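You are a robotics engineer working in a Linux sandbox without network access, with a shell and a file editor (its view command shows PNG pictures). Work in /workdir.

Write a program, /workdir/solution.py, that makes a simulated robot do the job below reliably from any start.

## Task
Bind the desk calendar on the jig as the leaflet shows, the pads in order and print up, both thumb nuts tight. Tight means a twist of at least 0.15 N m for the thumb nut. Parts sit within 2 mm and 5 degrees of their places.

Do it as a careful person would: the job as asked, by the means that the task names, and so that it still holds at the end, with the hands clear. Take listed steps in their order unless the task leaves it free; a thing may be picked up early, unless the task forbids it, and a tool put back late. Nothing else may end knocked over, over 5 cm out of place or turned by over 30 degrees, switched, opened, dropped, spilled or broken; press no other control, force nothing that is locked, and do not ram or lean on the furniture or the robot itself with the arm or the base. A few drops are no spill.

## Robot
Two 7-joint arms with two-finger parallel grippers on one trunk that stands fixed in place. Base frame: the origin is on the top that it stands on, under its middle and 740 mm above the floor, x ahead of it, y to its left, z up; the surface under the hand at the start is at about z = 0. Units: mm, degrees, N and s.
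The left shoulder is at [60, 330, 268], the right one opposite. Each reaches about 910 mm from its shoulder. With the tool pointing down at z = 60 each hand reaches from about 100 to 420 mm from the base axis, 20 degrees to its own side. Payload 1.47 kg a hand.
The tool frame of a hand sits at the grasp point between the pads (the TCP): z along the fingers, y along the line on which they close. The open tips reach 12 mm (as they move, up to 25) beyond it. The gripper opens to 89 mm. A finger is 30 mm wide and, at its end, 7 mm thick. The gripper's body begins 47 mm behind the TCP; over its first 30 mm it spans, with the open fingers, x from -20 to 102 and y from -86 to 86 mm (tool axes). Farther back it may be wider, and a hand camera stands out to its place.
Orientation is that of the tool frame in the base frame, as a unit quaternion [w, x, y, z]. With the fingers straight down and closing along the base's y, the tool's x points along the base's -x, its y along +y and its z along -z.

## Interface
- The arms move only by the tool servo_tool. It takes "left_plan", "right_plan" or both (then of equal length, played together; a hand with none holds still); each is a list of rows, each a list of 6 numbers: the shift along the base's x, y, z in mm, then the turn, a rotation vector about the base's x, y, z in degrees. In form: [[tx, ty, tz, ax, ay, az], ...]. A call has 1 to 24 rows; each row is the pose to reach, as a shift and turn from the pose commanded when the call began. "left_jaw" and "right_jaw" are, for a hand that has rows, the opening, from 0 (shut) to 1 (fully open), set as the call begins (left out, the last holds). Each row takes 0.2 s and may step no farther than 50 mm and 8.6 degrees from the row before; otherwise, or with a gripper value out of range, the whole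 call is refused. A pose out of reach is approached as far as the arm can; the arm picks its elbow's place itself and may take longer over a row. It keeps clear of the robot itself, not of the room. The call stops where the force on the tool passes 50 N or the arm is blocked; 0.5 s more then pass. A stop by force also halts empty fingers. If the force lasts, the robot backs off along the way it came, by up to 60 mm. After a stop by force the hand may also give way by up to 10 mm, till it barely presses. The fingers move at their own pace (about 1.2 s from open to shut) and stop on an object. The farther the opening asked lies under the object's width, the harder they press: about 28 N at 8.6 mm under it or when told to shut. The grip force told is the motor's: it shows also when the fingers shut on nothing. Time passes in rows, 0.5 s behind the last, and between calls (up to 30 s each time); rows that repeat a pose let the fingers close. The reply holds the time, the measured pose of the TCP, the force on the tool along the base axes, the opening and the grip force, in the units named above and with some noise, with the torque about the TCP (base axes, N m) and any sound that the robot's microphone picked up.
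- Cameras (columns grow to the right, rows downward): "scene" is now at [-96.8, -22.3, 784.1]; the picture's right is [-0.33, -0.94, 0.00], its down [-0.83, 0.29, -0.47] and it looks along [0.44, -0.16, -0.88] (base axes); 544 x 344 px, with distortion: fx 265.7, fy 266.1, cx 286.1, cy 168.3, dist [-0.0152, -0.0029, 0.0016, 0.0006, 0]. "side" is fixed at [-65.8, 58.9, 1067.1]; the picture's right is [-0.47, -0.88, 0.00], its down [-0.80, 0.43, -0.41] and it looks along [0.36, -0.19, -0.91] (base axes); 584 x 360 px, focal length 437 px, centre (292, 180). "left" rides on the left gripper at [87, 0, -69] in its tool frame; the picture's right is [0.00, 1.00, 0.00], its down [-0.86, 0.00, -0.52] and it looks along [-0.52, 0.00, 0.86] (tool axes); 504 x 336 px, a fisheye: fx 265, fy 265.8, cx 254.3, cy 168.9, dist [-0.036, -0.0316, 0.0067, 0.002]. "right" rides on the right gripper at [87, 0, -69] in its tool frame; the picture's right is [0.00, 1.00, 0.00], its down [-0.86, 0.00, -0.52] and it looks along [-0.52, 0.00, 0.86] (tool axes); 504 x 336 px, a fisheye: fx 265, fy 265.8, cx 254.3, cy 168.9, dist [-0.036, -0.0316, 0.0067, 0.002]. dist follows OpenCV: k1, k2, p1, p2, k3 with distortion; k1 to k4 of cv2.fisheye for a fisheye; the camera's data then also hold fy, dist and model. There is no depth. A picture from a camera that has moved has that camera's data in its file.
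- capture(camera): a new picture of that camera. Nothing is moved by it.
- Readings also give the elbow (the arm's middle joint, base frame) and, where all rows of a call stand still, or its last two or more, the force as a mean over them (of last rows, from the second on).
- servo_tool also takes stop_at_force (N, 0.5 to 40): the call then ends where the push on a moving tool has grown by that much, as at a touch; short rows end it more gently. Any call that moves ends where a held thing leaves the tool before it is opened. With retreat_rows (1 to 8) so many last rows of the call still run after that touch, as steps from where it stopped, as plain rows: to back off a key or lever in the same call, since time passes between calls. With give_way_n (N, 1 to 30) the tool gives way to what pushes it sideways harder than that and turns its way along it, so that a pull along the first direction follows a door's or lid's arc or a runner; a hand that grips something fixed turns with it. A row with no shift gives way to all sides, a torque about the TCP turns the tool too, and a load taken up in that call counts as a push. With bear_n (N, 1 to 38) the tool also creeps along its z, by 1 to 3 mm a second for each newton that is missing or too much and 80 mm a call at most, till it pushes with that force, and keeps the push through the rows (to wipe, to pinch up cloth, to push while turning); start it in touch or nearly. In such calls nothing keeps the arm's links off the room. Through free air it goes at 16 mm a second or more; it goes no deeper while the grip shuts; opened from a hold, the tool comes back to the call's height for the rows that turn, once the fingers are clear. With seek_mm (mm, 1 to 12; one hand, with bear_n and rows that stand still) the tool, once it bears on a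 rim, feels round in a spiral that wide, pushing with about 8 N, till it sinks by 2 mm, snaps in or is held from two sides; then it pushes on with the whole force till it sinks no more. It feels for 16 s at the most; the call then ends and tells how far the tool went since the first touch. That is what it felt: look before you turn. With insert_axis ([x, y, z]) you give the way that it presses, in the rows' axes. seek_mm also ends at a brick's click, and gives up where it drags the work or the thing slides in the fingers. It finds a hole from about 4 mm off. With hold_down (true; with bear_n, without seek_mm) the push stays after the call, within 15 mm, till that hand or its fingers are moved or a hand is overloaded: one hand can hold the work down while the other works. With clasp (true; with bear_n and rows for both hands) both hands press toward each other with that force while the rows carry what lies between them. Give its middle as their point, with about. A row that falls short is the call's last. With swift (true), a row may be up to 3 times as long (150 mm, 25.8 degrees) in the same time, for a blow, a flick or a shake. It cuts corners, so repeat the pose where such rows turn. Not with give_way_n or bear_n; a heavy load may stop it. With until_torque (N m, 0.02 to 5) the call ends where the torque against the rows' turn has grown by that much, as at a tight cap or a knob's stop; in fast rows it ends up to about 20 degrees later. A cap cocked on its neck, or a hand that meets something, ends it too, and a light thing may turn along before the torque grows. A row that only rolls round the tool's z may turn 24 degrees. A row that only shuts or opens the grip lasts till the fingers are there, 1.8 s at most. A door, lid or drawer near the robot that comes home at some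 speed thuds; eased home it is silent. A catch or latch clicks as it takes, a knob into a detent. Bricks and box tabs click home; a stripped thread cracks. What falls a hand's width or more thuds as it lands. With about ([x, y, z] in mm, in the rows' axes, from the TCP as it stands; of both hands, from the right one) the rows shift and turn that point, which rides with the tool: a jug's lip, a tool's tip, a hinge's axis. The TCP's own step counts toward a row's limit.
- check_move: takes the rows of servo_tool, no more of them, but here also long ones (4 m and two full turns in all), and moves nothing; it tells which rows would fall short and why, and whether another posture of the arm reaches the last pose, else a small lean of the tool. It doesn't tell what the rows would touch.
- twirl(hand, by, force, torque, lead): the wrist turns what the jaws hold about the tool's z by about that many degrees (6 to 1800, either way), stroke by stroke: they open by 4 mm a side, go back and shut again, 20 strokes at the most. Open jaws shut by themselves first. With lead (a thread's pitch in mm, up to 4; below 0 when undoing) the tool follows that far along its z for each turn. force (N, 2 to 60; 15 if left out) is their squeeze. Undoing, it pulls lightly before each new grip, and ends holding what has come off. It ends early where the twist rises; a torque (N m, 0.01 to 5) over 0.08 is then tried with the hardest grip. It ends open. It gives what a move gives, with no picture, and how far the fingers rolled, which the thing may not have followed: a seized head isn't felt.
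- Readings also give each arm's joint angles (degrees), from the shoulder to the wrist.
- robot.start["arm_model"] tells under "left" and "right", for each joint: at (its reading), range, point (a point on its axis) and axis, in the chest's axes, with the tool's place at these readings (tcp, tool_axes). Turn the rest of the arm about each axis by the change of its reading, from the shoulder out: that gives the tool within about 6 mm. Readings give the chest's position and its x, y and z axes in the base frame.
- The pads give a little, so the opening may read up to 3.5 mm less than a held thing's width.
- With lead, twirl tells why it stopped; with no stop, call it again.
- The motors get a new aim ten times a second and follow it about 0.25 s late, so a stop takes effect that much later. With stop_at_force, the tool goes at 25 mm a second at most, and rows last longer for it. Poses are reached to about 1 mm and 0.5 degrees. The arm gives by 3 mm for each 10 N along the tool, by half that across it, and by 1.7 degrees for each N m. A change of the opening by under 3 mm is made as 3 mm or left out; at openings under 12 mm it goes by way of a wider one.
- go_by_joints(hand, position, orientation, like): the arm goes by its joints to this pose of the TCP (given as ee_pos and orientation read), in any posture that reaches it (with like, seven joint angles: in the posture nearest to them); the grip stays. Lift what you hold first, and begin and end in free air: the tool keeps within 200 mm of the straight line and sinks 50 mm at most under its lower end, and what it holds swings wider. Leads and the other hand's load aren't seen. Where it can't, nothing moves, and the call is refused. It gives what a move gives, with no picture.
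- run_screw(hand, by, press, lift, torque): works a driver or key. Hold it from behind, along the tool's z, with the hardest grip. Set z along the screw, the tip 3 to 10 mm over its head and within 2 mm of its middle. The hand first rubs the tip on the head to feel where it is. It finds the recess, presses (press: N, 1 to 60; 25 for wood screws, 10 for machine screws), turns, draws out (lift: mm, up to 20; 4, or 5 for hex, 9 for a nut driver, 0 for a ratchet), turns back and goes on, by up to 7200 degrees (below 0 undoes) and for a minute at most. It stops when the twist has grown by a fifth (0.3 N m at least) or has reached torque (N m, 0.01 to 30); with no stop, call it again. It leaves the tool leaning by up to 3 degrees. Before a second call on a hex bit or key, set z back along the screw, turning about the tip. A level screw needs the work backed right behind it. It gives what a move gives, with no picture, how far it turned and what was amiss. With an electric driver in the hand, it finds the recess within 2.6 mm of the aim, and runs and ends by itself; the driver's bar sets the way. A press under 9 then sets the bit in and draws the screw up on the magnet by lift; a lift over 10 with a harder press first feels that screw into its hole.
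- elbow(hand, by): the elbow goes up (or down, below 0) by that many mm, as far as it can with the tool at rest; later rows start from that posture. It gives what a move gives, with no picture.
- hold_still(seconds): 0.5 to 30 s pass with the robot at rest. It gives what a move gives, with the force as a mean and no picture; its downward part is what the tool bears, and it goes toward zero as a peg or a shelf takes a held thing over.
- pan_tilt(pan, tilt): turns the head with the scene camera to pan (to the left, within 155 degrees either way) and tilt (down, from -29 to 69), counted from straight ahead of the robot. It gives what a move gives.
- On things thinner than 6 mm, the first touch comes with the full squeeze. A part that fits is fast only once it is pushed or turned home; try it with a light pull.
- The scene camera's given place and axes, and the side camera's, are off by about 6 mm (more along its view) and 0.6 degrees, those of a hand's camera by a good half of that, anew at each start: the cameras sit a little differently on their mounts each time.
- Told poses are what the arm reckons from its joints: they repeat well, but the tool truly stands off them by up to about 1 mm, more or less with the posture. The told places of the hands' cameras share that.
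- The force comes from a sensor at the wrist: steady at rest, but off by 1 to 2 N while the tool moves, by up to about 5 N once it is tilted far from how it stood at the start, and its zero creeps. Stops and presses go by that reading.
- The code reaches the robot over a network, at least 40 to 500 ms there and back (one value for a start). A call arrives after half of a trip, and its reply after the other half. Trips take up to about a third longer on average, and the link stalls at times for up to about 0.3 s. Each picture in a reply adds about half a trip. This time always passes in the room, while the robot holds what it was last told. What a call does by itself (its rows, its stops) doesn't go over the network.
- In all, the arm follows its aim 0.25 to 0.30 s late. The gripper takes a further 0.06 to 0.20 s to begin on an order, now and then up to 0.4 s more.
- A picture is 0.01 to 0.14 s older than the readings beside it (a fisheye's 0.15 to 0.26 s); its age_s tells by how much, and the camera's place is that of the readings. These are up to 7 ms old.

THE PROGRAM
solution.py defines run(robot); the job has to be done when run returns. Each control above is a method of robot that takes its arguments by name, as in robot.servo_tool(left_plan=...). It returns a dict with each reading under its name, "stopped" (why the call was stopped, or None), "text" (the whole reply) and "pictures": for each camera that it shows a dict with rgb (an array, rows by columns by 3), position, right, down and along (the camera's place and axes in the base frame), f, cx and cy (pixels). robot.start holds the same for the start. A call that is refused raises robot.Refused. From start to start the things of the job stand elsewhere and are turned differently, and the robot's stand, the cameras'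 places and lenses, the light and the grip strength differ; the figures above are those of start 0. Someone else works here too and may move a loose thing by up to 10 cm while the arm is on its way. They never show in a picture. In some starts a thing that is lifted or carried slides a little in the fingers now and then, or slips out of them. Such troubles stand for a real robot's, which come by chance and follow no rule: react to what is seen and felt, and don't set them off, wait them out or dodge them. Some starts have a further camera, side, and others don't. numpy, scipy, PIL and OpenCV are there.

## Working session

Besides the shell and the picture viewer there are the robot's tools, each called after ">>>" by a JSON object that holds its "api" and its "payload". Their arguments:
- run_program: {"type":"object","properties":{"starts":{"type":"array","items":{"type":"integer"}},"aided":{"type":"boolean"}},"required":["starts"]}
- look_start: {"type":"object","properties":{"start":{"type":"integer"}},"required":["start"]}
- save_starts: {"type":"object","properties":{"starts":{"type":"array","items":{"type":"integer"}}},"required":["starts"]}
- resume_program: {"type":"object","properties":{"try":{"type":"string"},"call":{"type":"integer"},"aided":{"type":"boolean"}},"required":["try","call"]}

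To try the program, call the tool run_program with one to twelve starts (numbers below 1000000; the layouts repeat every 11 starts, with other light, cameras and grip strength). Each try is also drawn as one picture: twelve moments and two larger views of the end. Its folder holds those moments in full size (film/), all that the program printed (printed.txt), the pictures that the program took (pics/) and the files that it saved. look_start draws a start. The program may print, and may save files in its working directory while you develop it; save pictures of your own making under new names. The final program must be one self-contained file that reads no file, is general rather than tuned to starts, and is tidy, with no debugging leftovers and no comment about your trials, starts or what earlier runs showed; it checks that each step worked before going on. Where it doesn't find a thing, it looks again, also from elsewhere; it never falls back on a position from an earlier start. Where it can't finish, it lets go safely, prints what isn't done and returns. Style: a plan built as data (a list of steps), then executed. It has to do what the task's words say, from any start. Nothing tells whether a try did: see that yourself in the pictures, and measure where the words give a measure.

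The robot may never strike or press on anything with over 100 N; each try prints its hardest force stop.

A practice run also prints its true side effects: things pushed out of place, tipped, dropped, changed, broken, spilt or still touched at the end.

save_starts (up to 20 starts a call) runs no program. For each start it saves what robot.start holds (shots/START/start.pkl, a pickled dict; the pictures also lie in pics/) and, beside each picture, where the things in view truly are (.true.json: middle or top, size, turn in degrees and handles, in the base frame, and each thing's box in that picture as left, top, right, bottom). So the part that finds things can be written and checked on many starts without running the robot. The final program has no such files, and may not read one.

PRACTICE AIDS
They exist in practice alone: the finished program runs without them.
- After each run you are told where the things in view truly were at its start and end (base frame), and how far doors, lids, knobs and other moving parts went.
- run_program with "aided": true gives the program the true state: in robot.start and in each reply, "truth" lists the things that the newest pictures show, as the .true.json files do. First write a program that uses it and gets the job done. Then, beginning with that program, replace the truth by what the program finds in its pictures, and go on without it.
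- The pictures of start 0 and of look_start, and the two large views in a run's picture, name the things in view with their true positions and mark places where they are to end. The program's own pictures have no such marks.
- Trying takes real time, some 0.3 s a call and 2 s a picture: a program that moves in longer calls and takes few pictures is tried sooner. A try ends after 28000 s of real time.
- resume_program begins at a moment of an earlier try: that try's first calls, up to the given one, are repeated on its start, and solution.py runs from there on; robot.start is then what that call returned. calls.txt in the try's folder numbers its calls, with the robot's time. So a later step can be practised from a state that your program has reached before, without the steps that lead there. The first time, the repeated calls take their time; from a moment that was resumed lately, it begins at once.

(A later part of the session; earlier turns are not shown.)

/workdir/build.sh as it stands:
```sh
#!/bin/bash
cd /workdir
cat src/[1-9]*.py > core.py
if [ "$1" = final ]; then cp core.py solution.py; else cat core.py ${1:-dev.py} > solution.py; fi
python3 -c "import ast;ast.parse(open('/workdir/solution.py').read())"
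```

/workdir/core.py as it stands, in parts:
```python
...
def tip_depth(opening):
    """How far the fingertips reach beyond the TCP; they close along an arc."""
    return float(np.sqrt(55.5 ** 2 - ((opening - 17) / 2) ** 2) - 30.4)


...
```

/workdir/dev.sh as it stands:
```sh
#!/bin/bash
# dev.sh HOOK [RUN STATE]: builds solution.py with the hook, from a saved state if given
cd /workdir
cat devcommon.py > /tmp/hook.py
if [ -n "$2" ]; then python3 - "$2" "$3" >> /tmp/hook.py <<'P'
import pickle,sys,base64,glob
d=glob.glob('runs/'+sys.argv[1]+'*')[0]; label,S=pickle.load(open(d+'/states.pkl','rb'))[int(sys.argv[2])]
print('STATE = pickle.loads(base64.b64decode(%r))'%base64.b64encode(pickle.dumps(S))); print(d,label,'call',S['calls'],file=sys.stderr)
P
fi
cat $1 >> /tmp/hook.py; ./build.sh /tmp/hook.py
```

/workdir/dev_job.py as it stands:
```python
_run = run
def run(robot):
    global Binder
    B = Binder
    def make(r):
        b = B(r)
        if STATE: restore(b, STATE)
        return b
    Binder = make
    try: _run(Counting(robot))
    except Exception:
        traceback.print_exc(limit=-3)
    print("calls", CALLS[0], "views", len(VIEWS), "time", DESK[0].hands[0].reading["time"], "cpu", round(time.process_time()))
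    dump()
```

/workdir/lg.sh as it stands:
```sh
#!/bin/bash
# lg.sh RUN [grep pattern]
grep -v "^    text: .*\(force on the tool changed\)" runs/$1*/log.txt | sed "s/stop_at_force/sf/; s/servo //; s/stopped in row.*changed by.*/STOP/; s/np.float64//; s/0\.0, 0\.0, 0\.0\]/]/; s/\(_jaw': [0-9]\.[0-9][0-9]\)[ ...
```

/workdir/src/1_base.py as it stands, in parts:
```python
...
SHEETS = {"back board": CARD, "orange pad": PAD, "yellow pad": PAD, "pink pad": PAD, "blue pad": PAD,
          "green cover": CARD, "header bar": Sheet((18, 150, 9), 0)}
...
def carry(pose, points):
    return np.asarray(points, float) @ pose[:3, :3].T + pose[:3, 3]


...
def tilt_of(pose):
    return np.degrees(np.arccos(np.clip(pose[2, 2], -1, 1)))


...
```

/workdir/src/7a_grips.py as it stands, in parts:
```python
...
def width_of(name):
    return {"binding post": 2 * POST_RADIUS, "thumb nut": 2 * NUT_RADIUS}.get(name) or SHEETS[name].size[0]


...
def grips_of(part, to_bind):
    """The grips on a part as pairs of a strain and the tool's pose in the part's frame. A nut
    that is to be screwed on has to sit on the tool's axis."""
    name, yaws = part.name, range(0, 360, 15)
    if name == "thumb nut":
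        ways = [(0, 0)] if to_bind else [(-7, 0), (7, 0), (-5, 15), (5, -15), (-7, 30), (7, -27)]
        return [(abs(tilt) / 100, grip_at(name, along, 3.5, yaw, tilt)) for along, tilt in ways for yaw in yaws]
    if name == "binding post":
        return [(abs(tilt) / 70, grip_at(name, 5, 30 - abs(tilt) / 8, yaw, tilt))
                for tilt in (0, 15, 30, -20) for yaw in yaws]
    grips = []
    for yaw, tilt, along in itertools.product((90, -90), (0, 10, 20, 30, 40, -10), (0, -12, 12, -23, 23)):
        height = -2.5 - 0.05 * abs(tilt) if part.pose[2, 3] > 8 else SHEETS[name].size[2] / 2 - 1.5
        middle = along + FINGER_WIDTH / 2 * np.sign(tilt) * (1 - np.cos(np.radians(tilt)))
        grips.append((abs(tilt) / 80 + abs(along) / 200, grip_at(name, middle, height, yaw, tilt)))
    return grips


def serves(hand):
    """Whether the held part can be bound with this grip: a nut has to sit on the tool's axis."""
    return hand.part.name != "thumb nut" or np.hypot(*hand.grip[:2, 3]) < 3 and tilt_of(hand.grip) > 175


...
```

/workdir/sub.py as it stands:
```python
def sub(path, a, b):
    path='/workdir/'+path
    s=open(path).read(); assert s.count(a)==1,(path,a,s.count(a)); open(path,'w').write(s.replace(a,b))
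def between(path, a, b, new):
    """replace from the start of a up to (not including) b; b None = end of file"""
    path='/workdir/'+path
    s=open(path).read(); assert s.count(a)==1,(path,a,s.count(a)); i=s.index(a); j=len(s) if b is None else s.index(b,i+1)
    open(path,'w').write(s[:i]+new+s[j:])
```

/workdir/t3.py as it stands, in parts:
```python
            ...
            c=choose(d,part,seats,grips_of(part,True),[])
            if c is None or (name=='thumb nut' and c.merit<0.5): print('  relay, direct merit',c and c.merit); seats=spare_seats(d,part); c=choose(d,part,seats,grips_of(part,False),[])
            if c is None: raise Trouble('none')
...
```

```bash
cd /workdir && python3 - <<'P'
from sub import *
sub('src/7a_grips.py','[(-7, 0), (7, 0), (-5, 15), (5, -15), (-7, 30), (7, -27)]','[(-7, 0), (7, 0), (-5, 15), (6, 12), (-6, -12), (-7, 30), (7, -27)]')
sub('src/7a_grips.py','''    grips = []
    for yaw, tilt, along in itertools.product((90, -90), (0, 10, 20, 30, 40, -10), (0, -12, 12, -23, 23)):''','''    grips, places = [], (0, -12, 12, -23, 23) if to_bind else (0, -35, 35, -55, 55)
    for yaw, tilt, along in itertools.product((90, -90), (0, 10, 20, 30, 40, -10, -20), places):''')
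sub('src/7a_grips.py','''    """Whether the held part can be bound with this grip: a nut has to sit on the tool's axis."""
    return hand.part.name != "thumb nut" or np.hypot(*hand.grip[:2, 3]) < 3 and tilt_of(hand.grip) > 175
''','''    """Whether the held part can be bound with this grip: a sheet has to be held near its middle,
    and a nut on the tool's axis."""
    tips = carry(hand.grip, (0, 0, tip_depth(width_of(hand.part.name))))
    if hand.part.name == "thumb nut":
        return np.hypot(*tips[:2]) < 3 and tilt_of(hand.grip) > 175
    return hand.part.name not in SHEETS or abs(tips[1]) < 32
''')
sub('src/7a_grips.py','''    """The grips on a part as pairs of a strain and the tool's pose in the part's frame. A nut
    that is to be screwed on has to sit on the tool's axis."""''','''    """The grips on a part as pairs of a strain and the tool's pose in the part's frame: those with
    which it can be bound, or those that only get it out of an awkward place."""''')
sub('t3.py',"if c is None or (name=='thumb nut' and c.merit<0.5)","if c is None or c.merit<(0.5 if name=='thumb nut' else 0)")
P
./build.sh final; (python3 t3.py 5 3 | grep -A1 relay | cut -c1-120) & (python3 t3.py 4 6 7 8 9 10 | grep -A1 -E "relay|ease 0\.[0-5]|layout" | cut -c1-120); wait
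```

```text
  relay, direct merit None
  thumb nut    left  [ 329. -141.] yaw    7 tilt 12 idle  -45    0 J3   0  20 ease 0.84 0.95 0.9s
--
  relay, direct merit -0.45093715655081024
  blue pad     left  [ 181. -356.] yaw  -96 tilt 10 idle   10    0 J3   0   0 ease 0.32 0.89 37.7s
layout 4 [2, 4] [[(-19, 25), (136, -135)], [(-45, 0), (10, 0), (81, -135), (136, -135)]]
  binding post right [ 543. -396.] yaw   80 tilt 20 idle  -19   25 J3   0   0 ease 1.00 1.00 3.8s
--
layout 6 [2, 4] [[(-19, 25), (136, -135)], [(-45, 0), (10, 0), (81, -135), (136, -135)]]
  binding post left  [ 229. -295.] yaw   62 tilt 15 idle  -45    0 J3   0   0 ease 1.00 1.00 4.1s
--
layout 7 [2, 4] [[(-19, 25), (136, -135)], [(-45, 0), (10, 0), (81, -135), (136, -135)]]
  binding post left  [402. -46.] yaw   -0 tilt  0 idle  -45    0 J3   0   0 ease 1.00 1.00 0.2s
--
  relay, direct merit 0.4471990478343173
  thumb nut    left  [ 198. -220.] yaw  103 tilt  0 idle   10    0 J3   0   0 ease 1.00 1.00 31.0s
--
layout 8 [2, 4] [[(-19, 25), (136, -135)], [(-45, 0), (10, 0), (81, -135), (136, -135)]]
  binding post right [160.  -8.] yaw   29 tilt  0 idle  -19   25 J3   0   0 ease 1.00 1.00 0.6s
--
layout 9 [2, 4] [[(-19, 25), (136, -135)], [(-45, 0), (10, 0), (81, -135), (136, -135)]]
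  binding post left  [ 390. -116.] yaw   64 tilt  0 idle  -45    0 J3   0   0 ease 1.00 1.00 0.1s
--
layout 10 [2, 4] [[(-19, 25), (136, -135)], [(-45, 0), (10, 0), (81, -135), (136, -135)]]
  binding post left  [224.  -3.] yaw -154 tilt  0 idle  -45    0 J3   0   0 ease 1.00 1.00 0.0s
```

```bash
cd /workdir && ./dev.sh dev_job.py; python3 -m pyflakes core.py 2>/dev/null | head
```

```text
(no output)
```

>>> {"api": "run_program", "payload": {"starts": [111,113,114,115,116,117,118,119,120]}}

```text
start 111: the program ran to its end; ended at 1030 s after 433 calls; force stops 0; side effects: none; picture: runs/018_start111/film.png
truly, at the start (base frame, mm): back board middle [329.0, -464.0, 19.0], turned -104.0 degrees; orange pad middle [241.0, 255.0, 20.0], turned -99.0 degrees; yellow pad middle [419.0, -486.0, 20.0], turned -104.0 degrees; pink pad middle [425.0, 225.0, 20.0], turned -99.0 degrees; blue pad middle [238.0, -442.0, 20.0], turned -104.0 degrees; green cover middle [333.0, 240.0, 19.0], turned -99.0 degrees; walnut header bar middle [354.0, -1.0, 5.0], turned -113.0 degrees; binding post middle [346.0, -188.0, 25.0], turned 123.0 degrees; binding post middle [199.0, -21.0, 25.0], turned 57.0 degrees; thumb nut middle [149.0, -281.0, 7.0], turned 55.0 degrees; thumb nut middle [401.0, -283.0, 7.0], turned -42.0 degrees; leaflet middle [573.0, -106.0, 133.0], turned -88.0 degrees; pad board middle [329.0, -464.0, 9.0], turned -104.0 degrees; scented candle middle [607.0, -60.0, 600.0], turned -81.0 degrees; scented candle middle [607.0, -178.0, 600.0], turned -84.0 degrees; scented candle middle [608.0, 52.0, 600.0], turned -99.0 degrees
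truly, at the end (base frame, mm): back board middle [283.0, -176.0, 31.0], turned -90.0 degrees; orange pad middle [282.0, -176.0, 36.0], turned -90.0 degrees; yellow pad middle [282.0, -176.0, 42.0], turned -90.0 degrees; pink pad middle [282.0, -176.0, 48.0], turned -90.0 degrees; blue pad middle [282.0, -176.0, 54.0], turned -90.0 degrees; green cover middle [282.0, -176.0, 58.0], turned -90.0 degrees; walnut header bar middle [300.0, -175.0, 64.0], turned 90.0 degrees; thumb nut middle [300.0, -220.0, 75.0], turned 25.0 degrees; thumb nut middle [300.0, -130.0, 75.0], turned -102.0 degrees; pad board middle [333.0, 240.0, 9.0], turned -99.0 degrees; pad board middle [329.0, -464.0, 9.0], turned -104.0 degrees; twine ball middle [627.0, 390.0, 37.0], turned -86.0 degrees; pocket notebook middle [597.0, -580.0, 6.0], turned -86.0 degrees; leaflet middle [573.0, -106.0, 133.0], turned -88.0 degrees
Trying again: the back board is no longer where it was.
Trying again: the header bar has been moved.
Trying again: the header bar has been moved.
The calendar is bound.
calls 433 views 103 time 1029.5 cpu 133

start 113: the program ran to its end; ended at 1165 s after 455 calls; force stops 0; side effects: none; picture: runs/018_start113/film.png
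truly, at the start (base frame, mm): back board middle [274.0, -367.0, 19.0], turned -96.0 degrees; orange pad middle [214.0, 265.0, 20.0], turned -71.0 degrees; yellow pad middle [366.0, -377.0, 20.0], turned -96.0 degrees; pink pad middle [390.0, 326.0, 20.0], turned -71.0 degrees; blue pad middle [181.0, -356.0, 20.0], turned -96.0 degrees; green cover middle [302.0, 296.0, 19.0], turned -71.0 degrees; walnut header bar middle [310.0, 41.0, 5.0], turned 17.0 degrees; binding post middle [314.0, -203.0, 25.0], turned -112.0 degrees; binding post middle [351.0, -219.0, 25.0], turned 144.0 degrees; thumb nut middle [167.0, -57.0, 7.0], turned 129.0 degrees; thumb nut middle [295.0, -121.0, 7.0], turned 90.0 degrees; leaflet middle [541.0, -60.0, 133.0], turned -90.0 degrees; pocket notebook middle [547.0, -530.0, 6.0], turned -86.0 degrees; pad board middle [274.0, -367.0, 9.0], turned -96.0 degrees
truly, at the end (base frame, mm): back board middle [232.0, -125.0, 31.0], turned -90.0 degrees; orange pad middle [232.0, -125.0, 36.0], turned -90.0 degrees; yellow pad middle [232.0, -125.0, 42.0], turned -90.0 degrees; pink pad middle [232.0, -125.0, 48.0], turned -90.0 degrees; blue pad middle [232.0, -125.0, 54.0], turned -90.0 degrees; green cover middle [232.0, -125.0, 58.0], turned -90.0 degrees; walnut header bar middle [250.0, -125.0, 64.0], turned 90.0 degrees; binding post middle [250.0, -80.0, 51.0], turned -93.0 degrees; binding post middle [250.0, -170.0, 51.0], turned 86.0 degrees; thumb nut middle [250.0, -170.0, 75.0], turned 8.0 degrees; thumb nut middle [250.0, -80.0, 75.0], turned 177.0 degrees; pad board middle [302.0, 296.0, 9.0], turned -71.0 degrees; pad board middle [274.0, -367.0, 9.0], turned -96.0 degrees; twine ball middle [577.0, 440.0, 37.0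], turned -86.0 degrees; pocket notebook middle [547.0, -530.0, 6.0], turned -86.0 degrees
Trying again: the orange pad is no longer where it was.
Trying again: the blue pad has been moved.
Trying again: the right hand did not get through (out of reach).
Trying again: the thumb nut is no longer where it was.
The calendar is bound.
calls 455 views 110 time 1165.0 cpu 186

start 114: the program ran to its end; ended at 938 s after 419 calls; force stops 0; side effects: none; picture: runs/018_start114/film.png
truly, at the start (base frame, mm): back board middle [298.0, -391.0, 19.0], turned -94.0 degrees; orange pad middle [347.0, 245.0, 20.0], turned -91.0 degrees; yellow pad middle [391.0, -397.0, 20.0], turned -94.0 degrees; pink pad middle [533.0, 240.0, 20.0], turned -91.0 degrees; blue pad middle [205.0, -385.0, 20.0], turned -94.0 degrees; green cover middle [440.0, 243.0, 19.0], turned -91.0 degrees; walnut header bar middle [181.0, -8.0, 5.0], turned 124.0 degrees; binding post middle [543.0, -396.0, 25.0], turned -10.0 degrees; binding post middle [175.0, -166.0, 25.0], turned 111.0 degrees; thumb nut middle [361.0, -1.0, 7.0], turned -62.0 degrees; thumb nut middle [240.0, -261.0, 7.0], turned -103.0 degrees; leaflet middle [595.0, -114.0, 133.0], turned -91.0 degrees; pad board middle [298.0, -391.0, 9.0], turned -94.0 degrees; pocket notebook middle [597.0, -580.0, 6.0], turned -86.0 degrees; pad board middle [440.0, 243.0, 9.0], turned -91.0 degrees; scented candle middle [610.0, 267.0, 600.0], turned -80.0 degrees
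truly, at the end (base frame, mm): back board middle [283.0, -175.0, 31.0], turned -90.0 degrees; orange pad middle [282.0, -175.0, 36.0], turned -90.0 degrees; yellow pad middle [282.0, -175.0, 42.0], turned -90.0 degrees; pink pad middle [282.0, -175.0, 48.0], turned -90.0 degrees; blue pad middle [282.0, -175.0, 54.0], turned -90.0 degrees; green cover middle [282.0, -175.0, 58.0], turned -90.0 degrees; walnut header bar middle [300.0, -175.0, 64.0], turned 90.0 degrees; binding post middle [300.0, -220.0, 51.0], turned -4.0 degrees; binding post middle [300.0, -130.0, 51.0], turned 86.0 degrees; thumb nut middle [300.0, -130.0, 75.0], turned 174.0 degrees; thumb nut middle [300.0, -220.0, 75.0], turned 109.0 degrees; pad board middle [440.0, 243.0, 9.0], turned -91.0 degrees; pad board middle [298.0, -391.0, 9.0], turned -94.0 degrees; pocket notebook middle [597.0, -580.0, 6.0], turned -86.0 degrees; scented candle middle [610.0, 267.0, 600.0], turned -80.0 degrees
Trying again: the robot refused go_by_joints: it found no way there; nothing moved.
Trying again: the blue pad has been moved.
The calendar is bound.
calls 419 views 95 time 937.9 cpu 96

start 115: the program ran to its end; ended at 1097 s after 443 calls; force stops 0; side effects: none; picture: runs/018_start115/film.png
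truly, at the start (base frame, mm): back board middle [354.0, -452.0, 19.0], turned -88.0 degrees; orange pad middle [177.0, 249.0, 20.0], turned -90.0 degrees; yellow pad middle [447.0, -449.0, 20.0], turned -88.0 degrees; pink pad middle [363.0, 248.0, 20.0], turned -90.0 degrees; blue pad middle [261.0, -455.0, 20.0], turned -88.0 degrees; green cover middle [270.0, 248.0, 19.0], turned -90.0 degrees; walnut header bar middle [194.0, -22.0, 5.0], turned 163.0 degrees; binding post middle [410.0, -180.0, 25.0], turned -81.0 degrees; binding post middle [244.0, 102.0, 25.0], turned -127.0 degrees; thumb nut middle [195.0, -193.0, 7.0], turned 7.0 degrees; thumb nut middle [329.0, -141.0, 7.0], turned -128.0 degrees; leaflet middle [583.0, -125.0, 133.0], turned -88.0 degrees; pad board middle [354.0, -452.0, 9.0], turned -88.0 degrees; pad board middle [270.0, 248.0, 9.0], turned -90.0 degrees; pocket notebook middle [597.0, -580.0, 6.0], turned -86.0 degrees
truly, at the end (base frame, mm): back board middle [282.0, -175.0, 31.0], turned -90.0 degrees; orange pad middle [282.0, -175.0, 36.0], turned -90.0 degrees; yellow pad middle [282.0, -175.0, 42.0], turned -90.0 degrees; pink pad middle [282.0, -175.0, 48.0], turned -90.0 degrees; blue pad middle [283.0, -175.0, 54.0], turned -90.0 degrees; green cover middle [283.0, -175.0, 58.0], turned -90.0 degrees; walnut header bar middle [301.0, -175.0, 64.0], turned 90.0 degrees; binding post middle [300.0, -130.0, 51.0], turned 176.0 degrees; binding post middle [300.0, -220.0, 51.0], turned 176.0 degrees; thumb nut middle [300.0, -130.0, 75.0], turned 125.0 degrees; thumb nut middle [300.0, -220.0, 75.0], turned -61.0 degrees; pad board middle [270.0, 248.0, 9.0], turned -90.0 degrees; pad board middle [354.0, -452.0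, 9.0], turned -88.0 degrees; twine ball middle [627.0, 390.0, 37.0], turned -86.0 degrees; pocket notebook middle [597.0, -580.0, 6.0], turned -86.0 degrees
Trying again: the robot refused go_by_joints: it found no way there; nothing moved.
Trying again: the thumb nut is no longer where it was.
Trying again: the robot refused go_by_joints: it found no way there; nothing moved.
The calendar is bound.
calls 443 views 103 time 1097.3 cpu 131

start 116: the program ran to its end; ended at 1711 s after 1085 calls; force stops 0; side effects: none; picture: runs/018_start116/film.png
truly, at the start (base frame, mm): back board middle [311.0, -436.0, 19.0], turned -88.0 degrees; orange pad middle [196.0, 239.0, 20.0], turned -80.0 degrees; yellow pad middle [404.0, -433.0, 20.0], turned -88.0 degrees; pink pad middle [379.0, 270.0, 20.0], turned -80.0 degrees; blue pad middle [218.0, -438.0, 20.0], turned -88.0 degrees; green cover middle [287.0, 255.0, 19.0], turned -80.0 degrees; walnut header bar middle [435.0, -178.0, 5.0], turned 111.0 degrees; binding post middle [229.0, -295.0, 25.0], turned -163.0 degrees; binding post middle [189.0, -110.0, 25.0], turned -138.0 degrees; thumb nut middle [348.0, 22.0, 7.0], turned -12.0 degrees; thumb nut middle [562.0, -446.0, 7.0], turned -111.0 degrees; leaflet middle [632.0, -73.0, 133.0], turned -86.0 degrees; pad board middle [311.0, -436.0, 9.0], turned -88.0 degrees; pad board middle [287.0, 255.0, 9.0], turned -80.0 degrees
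truly, at the end (base frame, mm): back board middle [332.0, -174.0, 31.0], turned -90.0 degrees; orange pad middle [333.0, -175.0, 36.0], turned -90.0 degrees; yellow pad middle [332.0, -175.0, 42.0], turned -90.0 degrees; pink pad middle [332.0, -175.0, 48.0], turned -90.0 degrees; blue pad middle [332.0, -176.0, 54.0], turned -90.0 degrees; green cover middle [323.0, 38.0, 9.0], turned -116.0 degrees; walnut header bar middle [435.0, -178.0, 5.0], turned 111.0 degrees; binding post middle [350.0, -220.0, 51.0], turned 180.0 degrees; binding post middle [350.0, -130.0, 51.0], turned 180.0 degrees; thumb nut middle [347.0, 22.0, 7.0], turned -12.0 degrees; thumb nut middle [562.0, -446.0, 7.0], turned -111.0 degrees; pad board middle [311.0, -436.0, 9.0], turned -88.0 degrees; pad board middle [287.0, 255.0, 9.0], turned -80.0 degrees; twine ball middle [677.0, 390.0, 37.0], turned -86.0 degrees; pocket notebook middle [647.0, -580.0, 6.0], turned -86.0 degrees; leaflet middle [632.0, -73.0, 133.0], turned -86.0 degrees
Trying again: the yellow pad slipped out of the fingers.
Trying again: the pink pad slipped out of the fingers.
Trying again: the green cover slipped out of the fingers.
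Trying again: the robot refused go_by_joints: it found no way there; nothing moved.
Trying again: the robot refused go_by_joints: it found no way there; nothing moved.
Trying again: the robot refused go_by_joints: it found no way there; nothing moved.
Trying again: the robot refused go_by_joints: it found no way there; nothing moved.
Trying again: the robot refused go_by_joints: it found no way there; nothing moved.
Trying again: the robot refused go_by_joints: it found no way there; nothing moved.
Trying again: the robot refused go_by_joints: it found no way there; nothing moved.
Trying again: the robot refused go_by_joints: it found no way there; nothing moved.
Trying again: the robot refused go_by_joints: it found no way there; nothing moved.
Not finished (it failed 10 times). Still to go on the jig: green cover, header bar, thumb nut, thumb nut.
calls 1085 views 254 time 1710.5 cpu 305

start 117: the program ran to its end; ended at 935 s after 382 calls; force stops 0; side effects: none; picture: runs/018_start117/film.png
truly, at the start (base frame, mm): back board middle [366.0, -445.0, 19.0], turned -100.0 degrees; orange pad middle [195.0, 167.0, 20.0], turned -72.0 degrees; yellow pad middle [457.0, -461.0, 20.0], turned -100.0 degrees; pink pad middle [371.0, 226.0, 20.0], turned -72.0 degrees; blue pad middle [274.0, -429.0, 20.0], turned -100.0 degrees; green cover middle [283.0, 197.0, 19.0], turned -72.0 degrees; walnut header bar middle [449.0, -124.0, 5.0], turned 167.0 degrees; binding post middle [402.0, -46.0, 25.0], turned -165.0 degrees; binding post middle [494.0, 27.0, 25.0], turned 47.0 degrees; thumb nut middle [198.0, -220.0, 7.0], turned 13.0 degrees; thumb nut middle [451.0, -210.0, 7.0], turned -12.0 degrees; leaflet middle [641.0, -110.0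, 133.0], turned -90.0 degrees; pad board middle [366.0, -445.0, 9.0], turned -100.0 degrees; pad board middle [283.0, 197.0, 9.0], turned -72.0 degrees
truly, at the end (base frame, mm): back board middle [332.0, -175.0, 31.0], turned -90.0 degrees; orange pad middle [332.0, -175.0, 36.0], turned -90.0 degrees; yellow pad middle [332.0, -175.0, 42.0], turned -90.0 degrees; pink pad middle [332.0, -175.0, 48.0], turned -90.0 degrees; blue pad middle [332.0, -175.0, 54.0], turned -91.0 degrees; green cover middle [333.0, -175.0, 58.0], turned -90.0 degrees; walnut header bar middle [350.0, -175.0, 64.0], turned 89.0 degrees; binding post middle [350.0, -130.0, 51.0], turned -94.0 degrees; binding post middle [350.0, -220.0, 51.0], turned 86.0 degrees; thumb nut middle [350.0, -220.0, 75.0], turned -93.0 degrees; thumb nut middle [350.0, -130.0, 75.0], turned -131.0 degrees; pad board middle [283.0, 197.0, 9.0], turned -72.0 degrees; pad board middle [366.0, -445.0, 9.0], turned -100.0 degrees; twine ball middle [677.0, 390.0, 37.0], turned -86.0 degrees; pocket notebook middle [647.0, -580.0, 6.0], turned -86.0 degrees
Trying again: the right arm has no free way.
Trying again: the right arm has no free way.
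Trying again: the right arm has no free way.
Trying again: the right arm has no free way.
Trying again: the right arm has no free way.
The calendar is bound.
calls 382 views 95 time 935.3 cpu 332

start 118: the program ran to its end; ended at 1169 s after 442 calls; force stops 0; side effects: none; picture: runs/018_start118/film.png
truly, at the start (base frame, mm): back board middle [315.0, -391.0, 19.0], turned -92.0 degrees; orange pad middle [334.0, 231.0, 20.0], turned -84.0 degrees; yellow pad middle [408.0, -394.0, 20.0], turned -92.0 degrees; pink pad middle [519.0, 252.0, 20.0], turned -84.0 degrees; blue pad middle [222.0, -388.0, 20.0], turned -92.0 degrees; green cover middle [427.0, 242.0, 19.0], turned -84.0 degrees; walnut header bar middle [493.0, -171.0, 5.0], turned -110.0 degrees; binding post middle [160.0, -8.0, 25.0], turned -121.0 degrees; binding post middle [476.0, 27.0, 25.0], turned 29.0 degrees; thumb nut middle [398.0, -236.0, 7.0], turned -135.0 degrees; thumb nut middle [248.0, -234.0, 7.0], turned -11.0 degrees; pad board middle [315.0, -391.0, 9.0], turned -92.0 degrees; leaflet middle [644.0, -90.0, 133.0], turned -90.0 degrees; pocket notebook middle [647.0, -580.0, 6.0], turned -86.0 degrees; pad board middle [427.0, 242.0, 9.0], turned -84.0 degrees
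truly, at the end (base frame, mm): back board middle [332.0, -175.0, 31.0], turned -90.0 degrees; orange pad middle [332.0, -175.0, 36.0], turned -90.0 degrees; yellow pad middle [332.0, -175.0, 42.0], turned -90.0 degrees; pink pad middle [332.0, -175.0, 48.0], turned -90.0 degrees; blue pad middle [332.0, -175.0, 54.0], turned -89.0 degrees; green cover middle [332.0, -175.0, 58.0], turned -89.0 degrees; walnut header bar middle [350.0, -175.0, 64.0], turned -90.0 degrees; binding post middle [350.0, -220.0, 51.0], turned 176.0 degrees; binding post middle [350.0, -130.0, 51.0], turned -3.0 degrees; thumb nut middle [350.0, -130.0, 75.0], turned -47.0 degrees; thumb nut middle [350.0, -220.0, 75.0], turned 52.0 degrees; pad board middle [427.0, 242.0, 9.0], turned -84.0 degrees; pad board middle [315.0, -391.0, 9.0], turned -92.0 degrees; pocket notebook middle [647.0, -580.0, 6.0], turned -86.0 degrees
Trying again: the orange pad is no longer where it was.
Trying again: the thumb nut is no longer where it was.
The calendar is bound.
calls 442 views 106 time 1168.6 cpu 77

start 119: the program ran to its end; ended at 1397 s after 758 calls; force stops 0; side effects: none; picture: runs/018_start119/film.png
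truly, at the start (base frame, mm): back board middle [350.0, -415.0, 19.0], turned -75.0 degrees; orange pad middle [274.0, 256.0, 20.0], turned -97.0 degrees; yellow pad middle [440.0, -392.0, 20.0], turned -75.0 degrees; pink pad middle [459.0, 234.0, 20.0], turned -97.0 degrees; blue pad middle [260.0, -439.0, 20.0], turned -75.0 degrees; green cover middle [366.0, 245.0, 19.0], turned -97.0 degrees; walnut header bar middle [429.0, 41.0, 5.0], turned -108.0 degrees; binding post middle [390.0, -116.0, 25.0], turned -26.0 degrees; binding post middle [215.0, -156.0, 25.0], turned 14.0 degrees; thumb nut middle [211.0, -8.0, 7.0], turned 167.0 degrees; thumb nut middle [542.0, -307.0, 7.0], turned 145.0 degrees; pad board middle [350.0, -415.0, 9.0], turned -75.0 degrees; leaflet middle [630.0, -18.0, 133.0], turned -89.0 degrees; pocket notebook middle [647.0, -580.0, 6.0], turned -86.0 degrees; pad board middle [366.0, 245.0, 9.0], turned -97.0 degrees
truly, at the end (base frame, mm): back board middle [332.0, -175.0, 31.0], turned -90.0 degrees; orange pad middle [332.0, -175.0, 36.0], turned -90.0 degrees; yellow pad middle [332.0, -175.0, 42.0], turned -90.0 degrees; pink pad middle [332.0, -175.0, 48.0], turned -90.0 degrees; blue pad middle [332.0, -175.0, 54.0], turned -90.0 degrees; green cover middle [332.0, -175.0, 58.0], turned -90.0 degrees; walnut header bar middle [350.0, -175.0, 64.0], turned 90.0 degrees; binding post middle [350.0, -130.0, 51.0], turned -93.0 degrees; binding post middle [350.0, -220.0, 51.0], turned -4.0 degrees; thumb nut middle [350.0, -130.0, 75.0], turned 86.0 degrees; thumb nut middle [350.0, -220.0, 75.0], turned 79.0 degrees; pad board middle [366.0, 245.0, 9.0], turned -97.0 degrees; pad board middle [350.0, -415.0, 9.0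], turned -75.0 degrees; twine ball middle [677.0, 390.0, 37.0], turned -86.0 degrees; leaflet middle [630.0, -18.0, 133.0], turned -89.0 degrees; pocket notebook middle [647.0, -580.0, 6.0], turned -86.0 degrees
Trying again: the binding post slipped out of the fingers.
Trying again: the orange pad slipped out of the fingers.
Trying again: the robot refused go_by_joints: it found no way there; nothing moved.
Trying again: the orange pad slipped out of the fingers.
Trying again: the orange pad slipped out of the fingers.
Trying again: the sheet does not go down the posts.
Trying again: the sheet does not go down the posts.
Trying again: the thumb nut is no longer where it was.
The calendar is bound.
calls 758 views 128 time 1396.7 cpu 128

start 120: the program ran to its end; ended at 938 s after 404 calls; force stops 0; side effects: none; picture: runs/018_start120/film.png
truly, at the start (base frame, mm): back board middle [320.0, -457.0, 19.0], turned -63.0 degrees; orange pad middle [257.0, 217.0, 20.0], turned -89.0 degrees; yellow pad middle [403.0, -415.0, 20.0], turned -63.0 degrees; pink pad middle [443.0, 222.0, 20.0], turned -89.0 degrees; blue pad middle [237.0, -498.0, 20.0], turned -63.0 degrees; green cover middle [350.0, 220.0, 19.0], turned -89.0 degrees; walnut header bar middle [230.0, -134.0, 5.0], turned 87.0 degrees; binding post middle [224.0, -3.0, 25.0], turned 116.0 degrees; binding post middle [597.0, 142.0, 25.0], turned 133.0 degrees; thumb nut middle [483.0, 7.0, 7.0], turned 18.0 degrees; thumb nut middle [470.0, -284.0, 7.0], turned 162.0 degrees; leaflet middle [641.0, -110.0, 133.0], turned -90.0 degrees; pad board middle [320.0, -457.0, 9.0], turned -63.0 degrees; pocket notebook middle [647.0, -580.0, 6.0], turned -86.0 degrees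; pad board middle [350.0, 220.0, 9.0], turned -89.0 degrees
truly, at the end (base frame, mm): back board middle [332.0, -175.0, 31.0], turned -90.0 degrees; orange pad middle [332.0, -175.0, 36.0], turned -90.0 degrees; yellow pad middle [332.0, -176.0, 42.0], turned -90.0 degrees; pink pad middle [332.0, -176.0, 48.0], turned -90.0 degrees; blue pad middle [332.0, -175.0, 54.0], turned -90.0 degrees; green cover middle [332.0, -175.0, 58.0], turned -91.0 degrees; walnut header bar middle [350.0, -176.0, 64.0], turned 89.0 degrees; binding post middle [350.0, -220.0, 51.0], turned 86.0 degrees; thumb nut middle [350.0, -130.0, 75.0], turned -69.0 degrees; thumb nut middle [350.0, -220.0, 75.0], turned 98.0 degrees; pad board middle [320.0, -457.0, 9.0], turned -63.0 degrees; pad board middle [350.0, 220.0, 9.0], turned -89.0 degrees; pocket notebook middle [647.0, -580.0, 6.0], turned -86.0 degrees
Trying again: the back board has been moved.
The calendar is bound.
calls 404 views 92 time 938.0 cpu 85
```

```bash
cd /workdir; ./lg.sh 018_start114 "=====" 100 | awk '{printf "%s %s %s|", $3,$4,$NF}'; echo; for s in 111 113 114 115 116 117 118 119 120; do ./lg.sh 018_start$s "=====" 100 | tail -1; ls -l --time-style=full-iso runs/018_start$s/log.txt | awk '{print $7}'; done | paste - -; ./lg.sh 018_start116 "." 180 | grep -B8 -A1 "TROUBLE.*slipped" | grep -v "capture\|hold_still"
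```

```text
('bind', 'binding 382|('bind', 'binding 386|('set_post',) call 428|('bind', 'binding 460|('set_post',) call 518|('bind', 'back 594|('thread',) call 645|('bind', 'orange 690|('thread',) call 742|('bind', 'yellow 785|('thread',) call 838|('bind', 'pink 868|('thread',) call 933|('bind', 'blue 983|('bind', 'blue 1006|('thread',) call 1077|('bind', 'green 1103|('thread',) call 1172|('bind', 'header 1258|('thread',) call 1305|('bind', 'thumb 1360|('screw_on',) call 1414|('bind', 'thumb 2076|('screw_on',) call 2108|
===== 24 ('screw_on',) call 413 cpu 132 wall 2295	11:14:22.842852571
===== 25 ('screw_on',) call 435 cpu 185 wall 2394	11:18:44.822840806
===== 23 ('screw_on',) call 398 cpu 95 wall 2108	11:11:50.150859429
===== 24 ('screw_on',) call 424 cpu 130 wall 2271	11:14:21.222852644
===== 25 ('bind', 'green cover', None) call 1001 cpu 277 wall 2809	11:17:45.410843474
===== 26 ('screw_on',) call 363 cpu 331 wall 2284	11:14:17.358852818
===== 23 ('screw_on',) call 417 cpu 75 wall 2280	11:29:53.046810797
===== 31 ('screw_on',) call 737 cpu 127 wall 2770	11:26:13.682820648
===== 22 ('screw_on',) call 385 cpu 84 wall 2082	11:12:26.902857778
    fit rested yellow pad (403.6 -432.9 17.5 | 0.0 0.0 2.0) d [ 0.03 -0.35  0.54  0.    0.   -0.  ] shown 1.00 sup 0.99 open 1.00 miss 0.27
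    seen thumb nut (558.9 -445.7 -0.0 | 0.0 0.0 0.0) grain 0.85 sup 1.00
    seen yellow pad (403.6 -432.9 17.5 | 0.0 0.0 2.0) grain 0.60 sup 0.99
193 298s r (2, [0.7, 0.1, -9.6, 0.2, -0.3, 0.3])  -> (403.4 -433.1 61.4 | 0.2 0.2 92.3) F [-0.1, 0.2, -0.1] M [-0.02, -0.01, 0.01] o 71.1 
194 300s r (8, [0.2, 0.2, -24.8, 0.2, -0.2, -0.2]) {'sf': 6.0} -> (404.3 -433.2 36.2 | -0.2 -0.2 91.9) F [-0.3, 0.2, 0.1] M [-0.02, -0.04, 0.0] o 71.1 
195 303s r (6, [0.0, 0.0, 0.0, ]) {'right_jaw': 0.52} -> (404.3 -433.2 36.3 | -0.2 -0.2 91.9) F [-0.3, 0.5, 1.1] M [0.05, 0.01, 0.0] o 56.1 
196 304s r (6, [0.0, 0.0, 25.0, ])  -> (404.2 -432.9 61.5 | -0.2 -0.2 91.9) F [0.0, 0.4, 0.2] M [-0.06, 0.0, -0.01] o 47.1 stopped in row 6 (right hand): the held thing left the to
    text: right joints allow a turn about the tool's z of: [100.0, -240.0] | stopped in row 6 (right hand): the held thing left the tool; the commanded pose is now the measured one
!!! TROUBLE the yellow pad slipped out of the fingers
197 307s r (11, [0.0, 0.0, 88.5, ])  -> (404.8 -432.9 150.2 | -0.2 -0.2 91.9) F [-0.1, 0.6, 0.0] M [-0.09, -0.02, -0.01] o 47.1 
--
    fit rested pink pad (379.3 270.1 17.2 | 0.0 0.0 9.8) d [ 0.04 -0.16  0.2   0.    0.    0.  ] shown 1.00 sup 1.00 open 1.00 miss 0.19
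    seen pink pad (379.3 270.1 17.2 | 0.0 0.0 9.8) grain 0.58 sup 1.00
232 357s l (2, [-0.0, 0.4, -9.8, -0.2, 0.1, 0.0])  -> (378.9 270.8 61.6 | -0.1 -0.2 99.8) F [-0.2, 0.1, 0.1] M [-0.02, -0.03, 0.0] o 71.1 
233 358s l (2, [0.4, -0.7, -0.3, -0.2, 0.1, 0.0])  -> (379.5 269.8 61.7 | 0.0 0.3 99.8) F [-0.3, 0.1, 0.1] M [-0.01, -0.04, -0.01] o 71.1 
234 360s l (8, [-0.2, 0.3, -25.4, 0.3, 0.0, 0.0]) {'sf': 6.0} -> (379.4 269.9 36.0 | 0.0 0.3 99.8) F [-0.2, 0.3, 0.1] M [-0.03, -0.03, 0.0] o 71.1 
235 362s l (6, [0.0, 0.0, 0.0, ]) {'left_jaw': 0.52} -> (379.3 269.9 36.0 | 0.0 0.2 99.8) F [-0.1, 0.1, 0.1] M [-0.01, -0.03, 0.0] o 56.1 
236 364s l (6, [0.0, 0.0, 25.0, ])  -> (379.3 269.8 60.8 | 0.0 0.2 99.8) F [-0.2, 0.1, 0.0] M [-0.01, -0.03, 0.0] o 45.9 stopped in row 6 (left hand): the held thing left the tool;
    text: left joints allow a turn about the tool's z of: [100.0, -290.0] | stopped in row 6 (left hand): the held thing left the tool; the commanded pose is now the measured one
!!! TROUBLE the pink pad slipped out of the fingers
237 366s l (11, [0.0, 0.0, 89.2, ])  -> (379.1 269.9 150.3 | 0.0 0.2 99.8) F [-0.3, 0.2, 0.2] M [-0.02, -0.04, 0.0] o 45.9 
--
347 525s l (6, [0.0, 0.0, 0.0, ]) {'left_jaw': 0.52} -> (286.8 254.6 36.3 | 0.1 0.1 -80.2) F [0.0, 0.4, 0.0] M [-0.07, -0.02, 0.0] o 56.1 
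348 526s l (6, [0.0, 0.0, 25.0, ])  -> (287.2 254.7 61.4 | -0.3 0.2 -80.2) F [0.0, 0.5, -0.3] M [-0.08, 0.0, -0.01] o 56.1 
    fit inspect green cover (287.2 254.3 41.9 | 0.3 0.1 10.1) d [-0.49 -0.69 -0.15  0.23 -0.31  0.32] shown 0.81 sup 0.90 open 0.98 miss 0.30
350 528s l (5, [0.0, 0.0, 88.6, ])  -> (287.2 254.9 150.2 | -0.1 -0.1 -80.2) F [0.1, 0.4, -0.4] M [-0.06, 0.01, -0.01] o 56.1 
351 530s go_by l   -> (332.8 50.8 269.0 | 5.6 9.4 -105.1) F [0.1, 0.4, -0.2] M [-0.06, 0.01, 0.0] o 56.1 
352 531s go_by l   -> (333.4 39.5 270.0 | 5.4 8.5 -104.9) F [0.6, 0.9, -0.1] M [-0.14, 0.08, -0.01] o 45.9 stopped (left hand): the held thing left the tool; the commanded pose is 
    text: heard: thud | stopped (left hand): the held thing left the tool; the commanded pose is now the measured one
!!! TROUBLE the green cover slipped out of the fingers
===== 17 ('bind', 'green cover', None) call 352 cpu 77 wall 1182
```

```bash
cd /workdir && ./lg.sh 018_start119 "." 180 | grep -B8 -A1 "TROUBLE.*slipped" | grep -v "capture\|hold_still"; for s in 116 119; do ./lg.sh 018_start$s "fit inspect" 140 | awk '{print $3,$4}' > /tmp/a; ./lg.sh 018_start$s "fit inspect" 170 | sed 's/.* d //' | paste /tmp/a - | awk '{gsub(/[\[\]]/,""); m=0; for(i=3;i<=8;i++){a=$i<0?-$i:$i; if(a>m)m=a}; if(m>1.5)print}'; echo; done
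```

```text
    seen thumb nut (213.1 -10.7 0.0 | 0.0 0.0 0.0) grain 1.05 sup 1.00
    seen binding post (390.5 -114.9 -0.2 | 0.0 0.0 64.3) grain 0.67 sup 0.95
65 129s l (3, [-0.4, 0.1, -10.5, 0.0, -0.0, -0.5])  -> (392.4 -110.4 79.8 | 0.0 0.0 64.3) F [0.0, 0.1, 0.0] M [-0.01, -0.01, 0.0] o 20.8 
66 131s l (8, [0.3, 0.0, -25.2, 0.0, -0.0, 0.1]) {'sf': 6.0} -> (392.5 -110.4 55.1 | 0.0 0.0 64.3) F [-0.3, 0.2, -0.1] M [-0.03, -0.04, -0.01] o 20.8 
67 133s l (5, [0.0, 0.0, 0.0, ]) {'left_jaw': 0.0} -> (392.4 -110.4 54.9 | 0.0 0.0 64.3) F [-0.4, 0.3, 0.0] M [-0.04, -0.06, -0.01] o 6.0 
68 135s l (6, [0.0, 0.0, 25.0, ])  -> (392.2 -110.4 79.3 | 0.0 0.0 64.3) F [0.0, -0.1, -0.3] M [0.02, 0.0, -0.02] o 0.0 stopped in row 6 (left hand): the held thing left the tool; 
    text: left joints allow a turn about the tool's z of: [150.0, -270.0] | stopped in row 6 (left hand): the held thing left the tool; the commanded pose is now the measured one
!!! TROUBLE the binding post slipped out of the fingers
69 138s l (9, [0.0, 0.0, 70.7, ])  -> (392.2 -110.0 150.2 | 0.0 0.0 64.3) F [0.1, 0.3, -0.1] M [-0.04, 0.02, -0.01] o 0.0 
--
    fit rested orange pad (274.3 256.8 16.9 | 0.0 0.0 -6.4) d [ 0.02  0.15 -0.1   0.    0.   -0.  ] shown 1.00 sup 1.00 open 1.00 miss 0.17
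    seen orange pad (274.3 256.8 16.9 | 0.0 0.0 -6.4) grain 0.54 sup 1.00
161 270s l (3, [-0.0, -0.2, -10.0, -0.1, -0.0, -0.3])  -> (273.2 248.3 63.6 | 0.0 -20.1 83.2) F [-0.2, 0.0, 0.0] M [0.05, 0.01, -0.03] o 70.9 
162 272s l (8, [0.2, 0.2, -24.8, -0.1, -0.0, 0.3]) {'sf': 6.0} -> (273.6 248.6 39.2 | 0.2 -19.6 83.7) F [-0.1, 0.0, -0.1] M [0.05, 0.01, -0.03] o 70.9 
163 274s l (5, [0.0, 0.0, 0.0, ]) {'left_jaw': 0.52} -> (273.6 248.5 39.3 | 0.2 -19.6 83.7) F [-0.1, 0.2, 0.4] M [0.04, 0.0, -0.01] o 56.0 
164 276s l (6, [0.0, 0.0, 25.0, ])  -> (273.2 248.3 64.0 | 0.1 -19.6 83.6) F [0.0, 0.1, -0.5] M [0.07, 0.03, -0.04] o 46.8 stopped in row 6 (left hand): the held thing left the too
    text: left joints allow a turn about the tool's z of: [130.0, -70.0] | stopped in row 6 (left hand): the held thing left the tool; the commanded pose is now the measured one
!!! TROUBLE the orange pad slipped out of the fingers
165 279s l (11, [0.0, 0.0, 86.0, ])  -> (273.0 248.1 150.3 | 0.1 -19.6 83.6) F [-0.2, 0.0, -0.1] M [0.06, 0.0, -0.04] o 46.8 
--
    fit rested orange pad (274.8 256.6 17.1 | 0.0 0.0 -6.1) d [ 0.01  0.08  0.11  0.    0.   -0.  ] shown 1.00 sup 0.87 open 1.00 miss 0.28
    seen orange pad (274.8 256.6 17.1 | 0.0 0.0 -6.1) grain 0.59 sup 0.87
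202 338s l (3, [0.0, -0.1, -10.1, 0.0, -0.2, -0.1])  -> (273.9 248.8 64.0 | -0.1 19.9 -96.1) F [-0.1, 0.3, -0.2] M [0.02, 0.01, -0.05] o 70.9 
203 341s l (8, [0.0, -0.5, -25.0, 0.1, -0.1, 0.0]) {'sf': 6.0} -> (273.5 247.9 38.6 | 0.4 20.4 -95.9) F [0.0, 0.2, -0.2] M [0.03, 0.04, -0.03] o 70.9 
204 343s l (5, [0.0, 0.0, 0.0, ]) {'left_jaw': 0.52} -> (273.5 247.9 38.7 | 0.4 20.4 -95.9) F [0.0, 0.0, 0.7] M [-0.01, 0.06, -0.03] o 56.0 
205 344s l (6, [0.0, 0.0, 25.0, ])  -> (273.2 247.9 62.4 | 0.4 20.3 -95.8) F [0.0, 0.4, 0.1] M [-0.01, 0.03, -0.04] o 46.8 stopped in row 5 (left hand): the held thing left the too
    text: left joints allow a turn about the tool's z of: [320.0, -50.0] | stopped in row 5 (left hand): the held thing left the tool; the commanded pose is now the measured one
!!! TROUBLE the orange pad slipped out of the fingers
206 347s l (11, [0.0, 0.0, 87.6, ])  -> (273.1 248.1 150.6 | 0.4 20.3 -95.8) F [0.0, 0.2, -0.3] M [0.03, 0.04, -0.04] o 46.8 
--
234 391s l (2, [-0.6, -0.1, -0.2, 0.2, 0.3, 0.2])  -> (277.1 276.5 64.1 | -0.1 -20.0 -95.3) F [0.1, 0.4, -0.1] M [-0.11, 0.01, -0.02] o 70.9 
235 393s l (8, [-0.4, 0.3, -25.2, -0.0, -0.1, -0.3]) {'sf': 6.0} -> (275.6 277.1 39.1 | -0.2 -20.0 -96.0) F [0.1, 0.1, -0.4] M [-0.08, 0.0, -0.01] o 70.9 
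236 395s l (5, [0.0, 0.0, 0.0, ]) {'left_jaw': 0.52} -> (275.9 277.1 39.1 | -0.1 -19.9 -96.0) F [0.1, 0.1, -0.2] M [-0.08, -0.02, -0.03] o 56.0 
237 397s l (6, [0.0, 0.0, 25.0, ])  -> (276.5 276.7 63.6 | -0.2 -19.8 -95.9) F [0.2, 0.3, -0.7] M [-0.1, 0.01, -0.03] o 56.0 
    fit inspect orange pad (274.5 255.8 41.3 | 0.0 0.2 -5.5) d [-0.85 -0.43 -0.23 -0.05  0.07  0.1 ] shown 0.82 sup 0.97 open 1.00 miss 0.28
239 399s l (5, [0.0, 0.0, 86.4, ])  -> (276.1 277.2 150.9 | -0.0 -19.8 -96.0) F [0.1, 0.0, -0.1] M [-0.06, 0.0, -0.03] o 46.8 stopped in row 5 (left hand): the held thing left the 
    text: left joints allow a turn about the tool's z of: [320.0, -160.0] | stopped in row 5 (left hand): the held thing left the tool; the commanded pose is now the measured one
!!! TROUBLE the orange pad slipped out of the fingers
===== 11 ('bind', 'orange pad', None) call 239 cpu 85 wall 922
blue pad	-0.27  0.47 -4.09 -3.05  0.24  0.26 shown 0.85 sup 0.73 open 0.83 miss 0.53

binding post	-0.4   0.17 -0.48 -0.82 -0.15  2.5  shown 0.46 sup 1.00 open 0.00 miss 0.20
orange pad	 0.09  0.85 -2.09  3.92 -0.21  0.4  shown 0.83 sup 0.95 open 1.00 miss 0.29
pink pad	 0.12 -1.77  0.08  0.12 -0.05  0.13 shown 0.80 sup 0.88 open 0.65 miss 0.50
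thumb nut	-1.74  0.48  0.04 -0.05  0.18  0.   shown 1.00 sup 0.96 open 0.00 miss 0.30
```

```bash
cd /workdir && ./lg.sh 018_start116 "." 150 | awk '/call 352/{c=1} c' | head -40; ./lg.sh 018_start116 "REFUSED" 150 | head -3;  python3 vw.py 018_start116 1 - 84 85 86
```

```text
===== 17 ('bind', 'green cover', None) call 352 cpu 77 wall 1182
353 533s go_by l   -> (310.1 -200.6 220.2 | -0.1 0.0 -135.0) F [0.0, 0.5, 0.0] M [-0.08, -0.01, -0.01] o 45.9 
354 hold_still {'seconds': 0.5} view 80
355 capture {'camera': 'left'} view 80
356 537s go_by l   -> (409.8 -51.0 219.9 | 0.1 -0.0 -135.0) F [-0.1, 0.6, -0.1] M [-0.08, -0.02, 0.0] o 45.9 
357 hold_still {'seconds': 0.5} view 81
358 capture {'camera': 'left'} view 81
359 541s go_by l   -> (487.9 54.3 297.8 | 0.4 -0.5 -162.2) F [0.0, 0.4, -0.2] M [-0.06, 0.0, 0.0] o 45.9 
360 544s go_by l   -> (385.7 272.4 229.7 | 0.2 -0.2 170.0) F [-0.2, 0.2, -0.1] M [-0.02, -0.02, 0.0] o 45.9 
361 hold_still {'seconds': 0.5} view 82
362 546s go_by r   -> (259.7 -349.6 219.7 | 0.0 0.1 180.0) F [0.0, 0.5, 0.2] M [-0.06, -0.01, -0.01] o 71.1 
363 hold_still {'seconds': 0.5} view 82
364 capture {'camera': 'right'} view 82
365 550s go_by r   -> (460.9 -350.3 220.1 | -0.1 -0.1 179.9) F [0.1, 0.3, 0.2] M [-0.05, 0.01, -0.01] o 71.1 
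366 hold_still {'seconds': 0.5} view 83
367 capture {'camera': 'right'} view 83
368 554s go_by r   -> (346.9 -494.2 229.7 | 0.2 0.3 150.1) F [0.0, 0.5, 0.0] M [-0.07, -0.01, 0.0] o 71.1 
369 hold_still {'seconds': 0.5} view 84
370 557s go_by l   -> (209.4 49.9 219.7 | -0.3 0.0 134.7) F [0.0, 0.9, -0.4] M [-0.12, -0.01, -0.01] o 45.9 
371 hold_still {'seconds': 0.5} view 84
372 capture {'camera': 'left'} view 84
373 562s go_by l   -> (220.2 -199.6 170.2 | -0.2 -0.2 179.8) F [0.0, 0.5, -0.1] M [-0.06, -0.02, 0.01] o 45.9 
374 hold_still {'seconds': 0.5} view 85
375 capture {'camera': 'left'} view 85
376 567s go_by l   -> (460.3 150.2 220.4 | 0.0 0.0 -90.0) F [0.1, 0.2, 0.0] M [-0.03, 0.0, 0.0] o 45.9 
377 hold_still {'seconds': 0.5} view 86
378 capture {'camera': 'left'} view 86
379 572s go_by l   -> (385.4 272.8 229.9 | 0.2 0.2 170.1) F [-0.1, 0.3, -0.2] M [-0.04, -0.02, 0.0] o 45.9 
380 hold_still {'seconds': 0.5} view 87
381 575s go_by r   -> (259.8 -549.5 219.8 | 0.0 -0.1 135.0) F [0.0, 0.5, 0.2] M [-0.07, -0.01, 0.01] o 71.1 
382 hold_still {'seconds': 0.5} view 87
383 capture {'camera': 'right'} view 87
384 581s go_by r   -> (567.4 -443.0 169.8 | -0.3 -0.0 45.2) F [0.0, 0.5, -0.4] M [-0.07, -0.02, 0.0] o 71.1 
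385 hold_still {'seconds': 0.5} view 88
386 capture {'camera': 'right'} view 88
    seen thumb nut (560.4 -446.1 -0.0 | 0.0 0.0 0.0) grain 0.98 sup 1.00
387 586s go_by r   -> (345.4 -495.2 230.1 | 0.1 0.3 149.8) F [-0.1, 0.5, -0.1] M [-0.06, -0.03, 0.0] o 71.1 
388 hold_still {'seconds': 0.5} view 89
389 588s go_by l   -> (209.6 250.3 219.6 | 0.1 0.0 135.2) F [0.2, 0.5, 0.1] M [-0.08, 0.03, 0.0] o 45.9 
390 hold_still {'seconds': 0.5} view 89
428 go_by_joints REFUSED it found no way there; nothing moved
497 go_by_joints REFUSED it found no way there; nothing moved
581 go_by_joints REFUSED it found no way there; nothing moved
```

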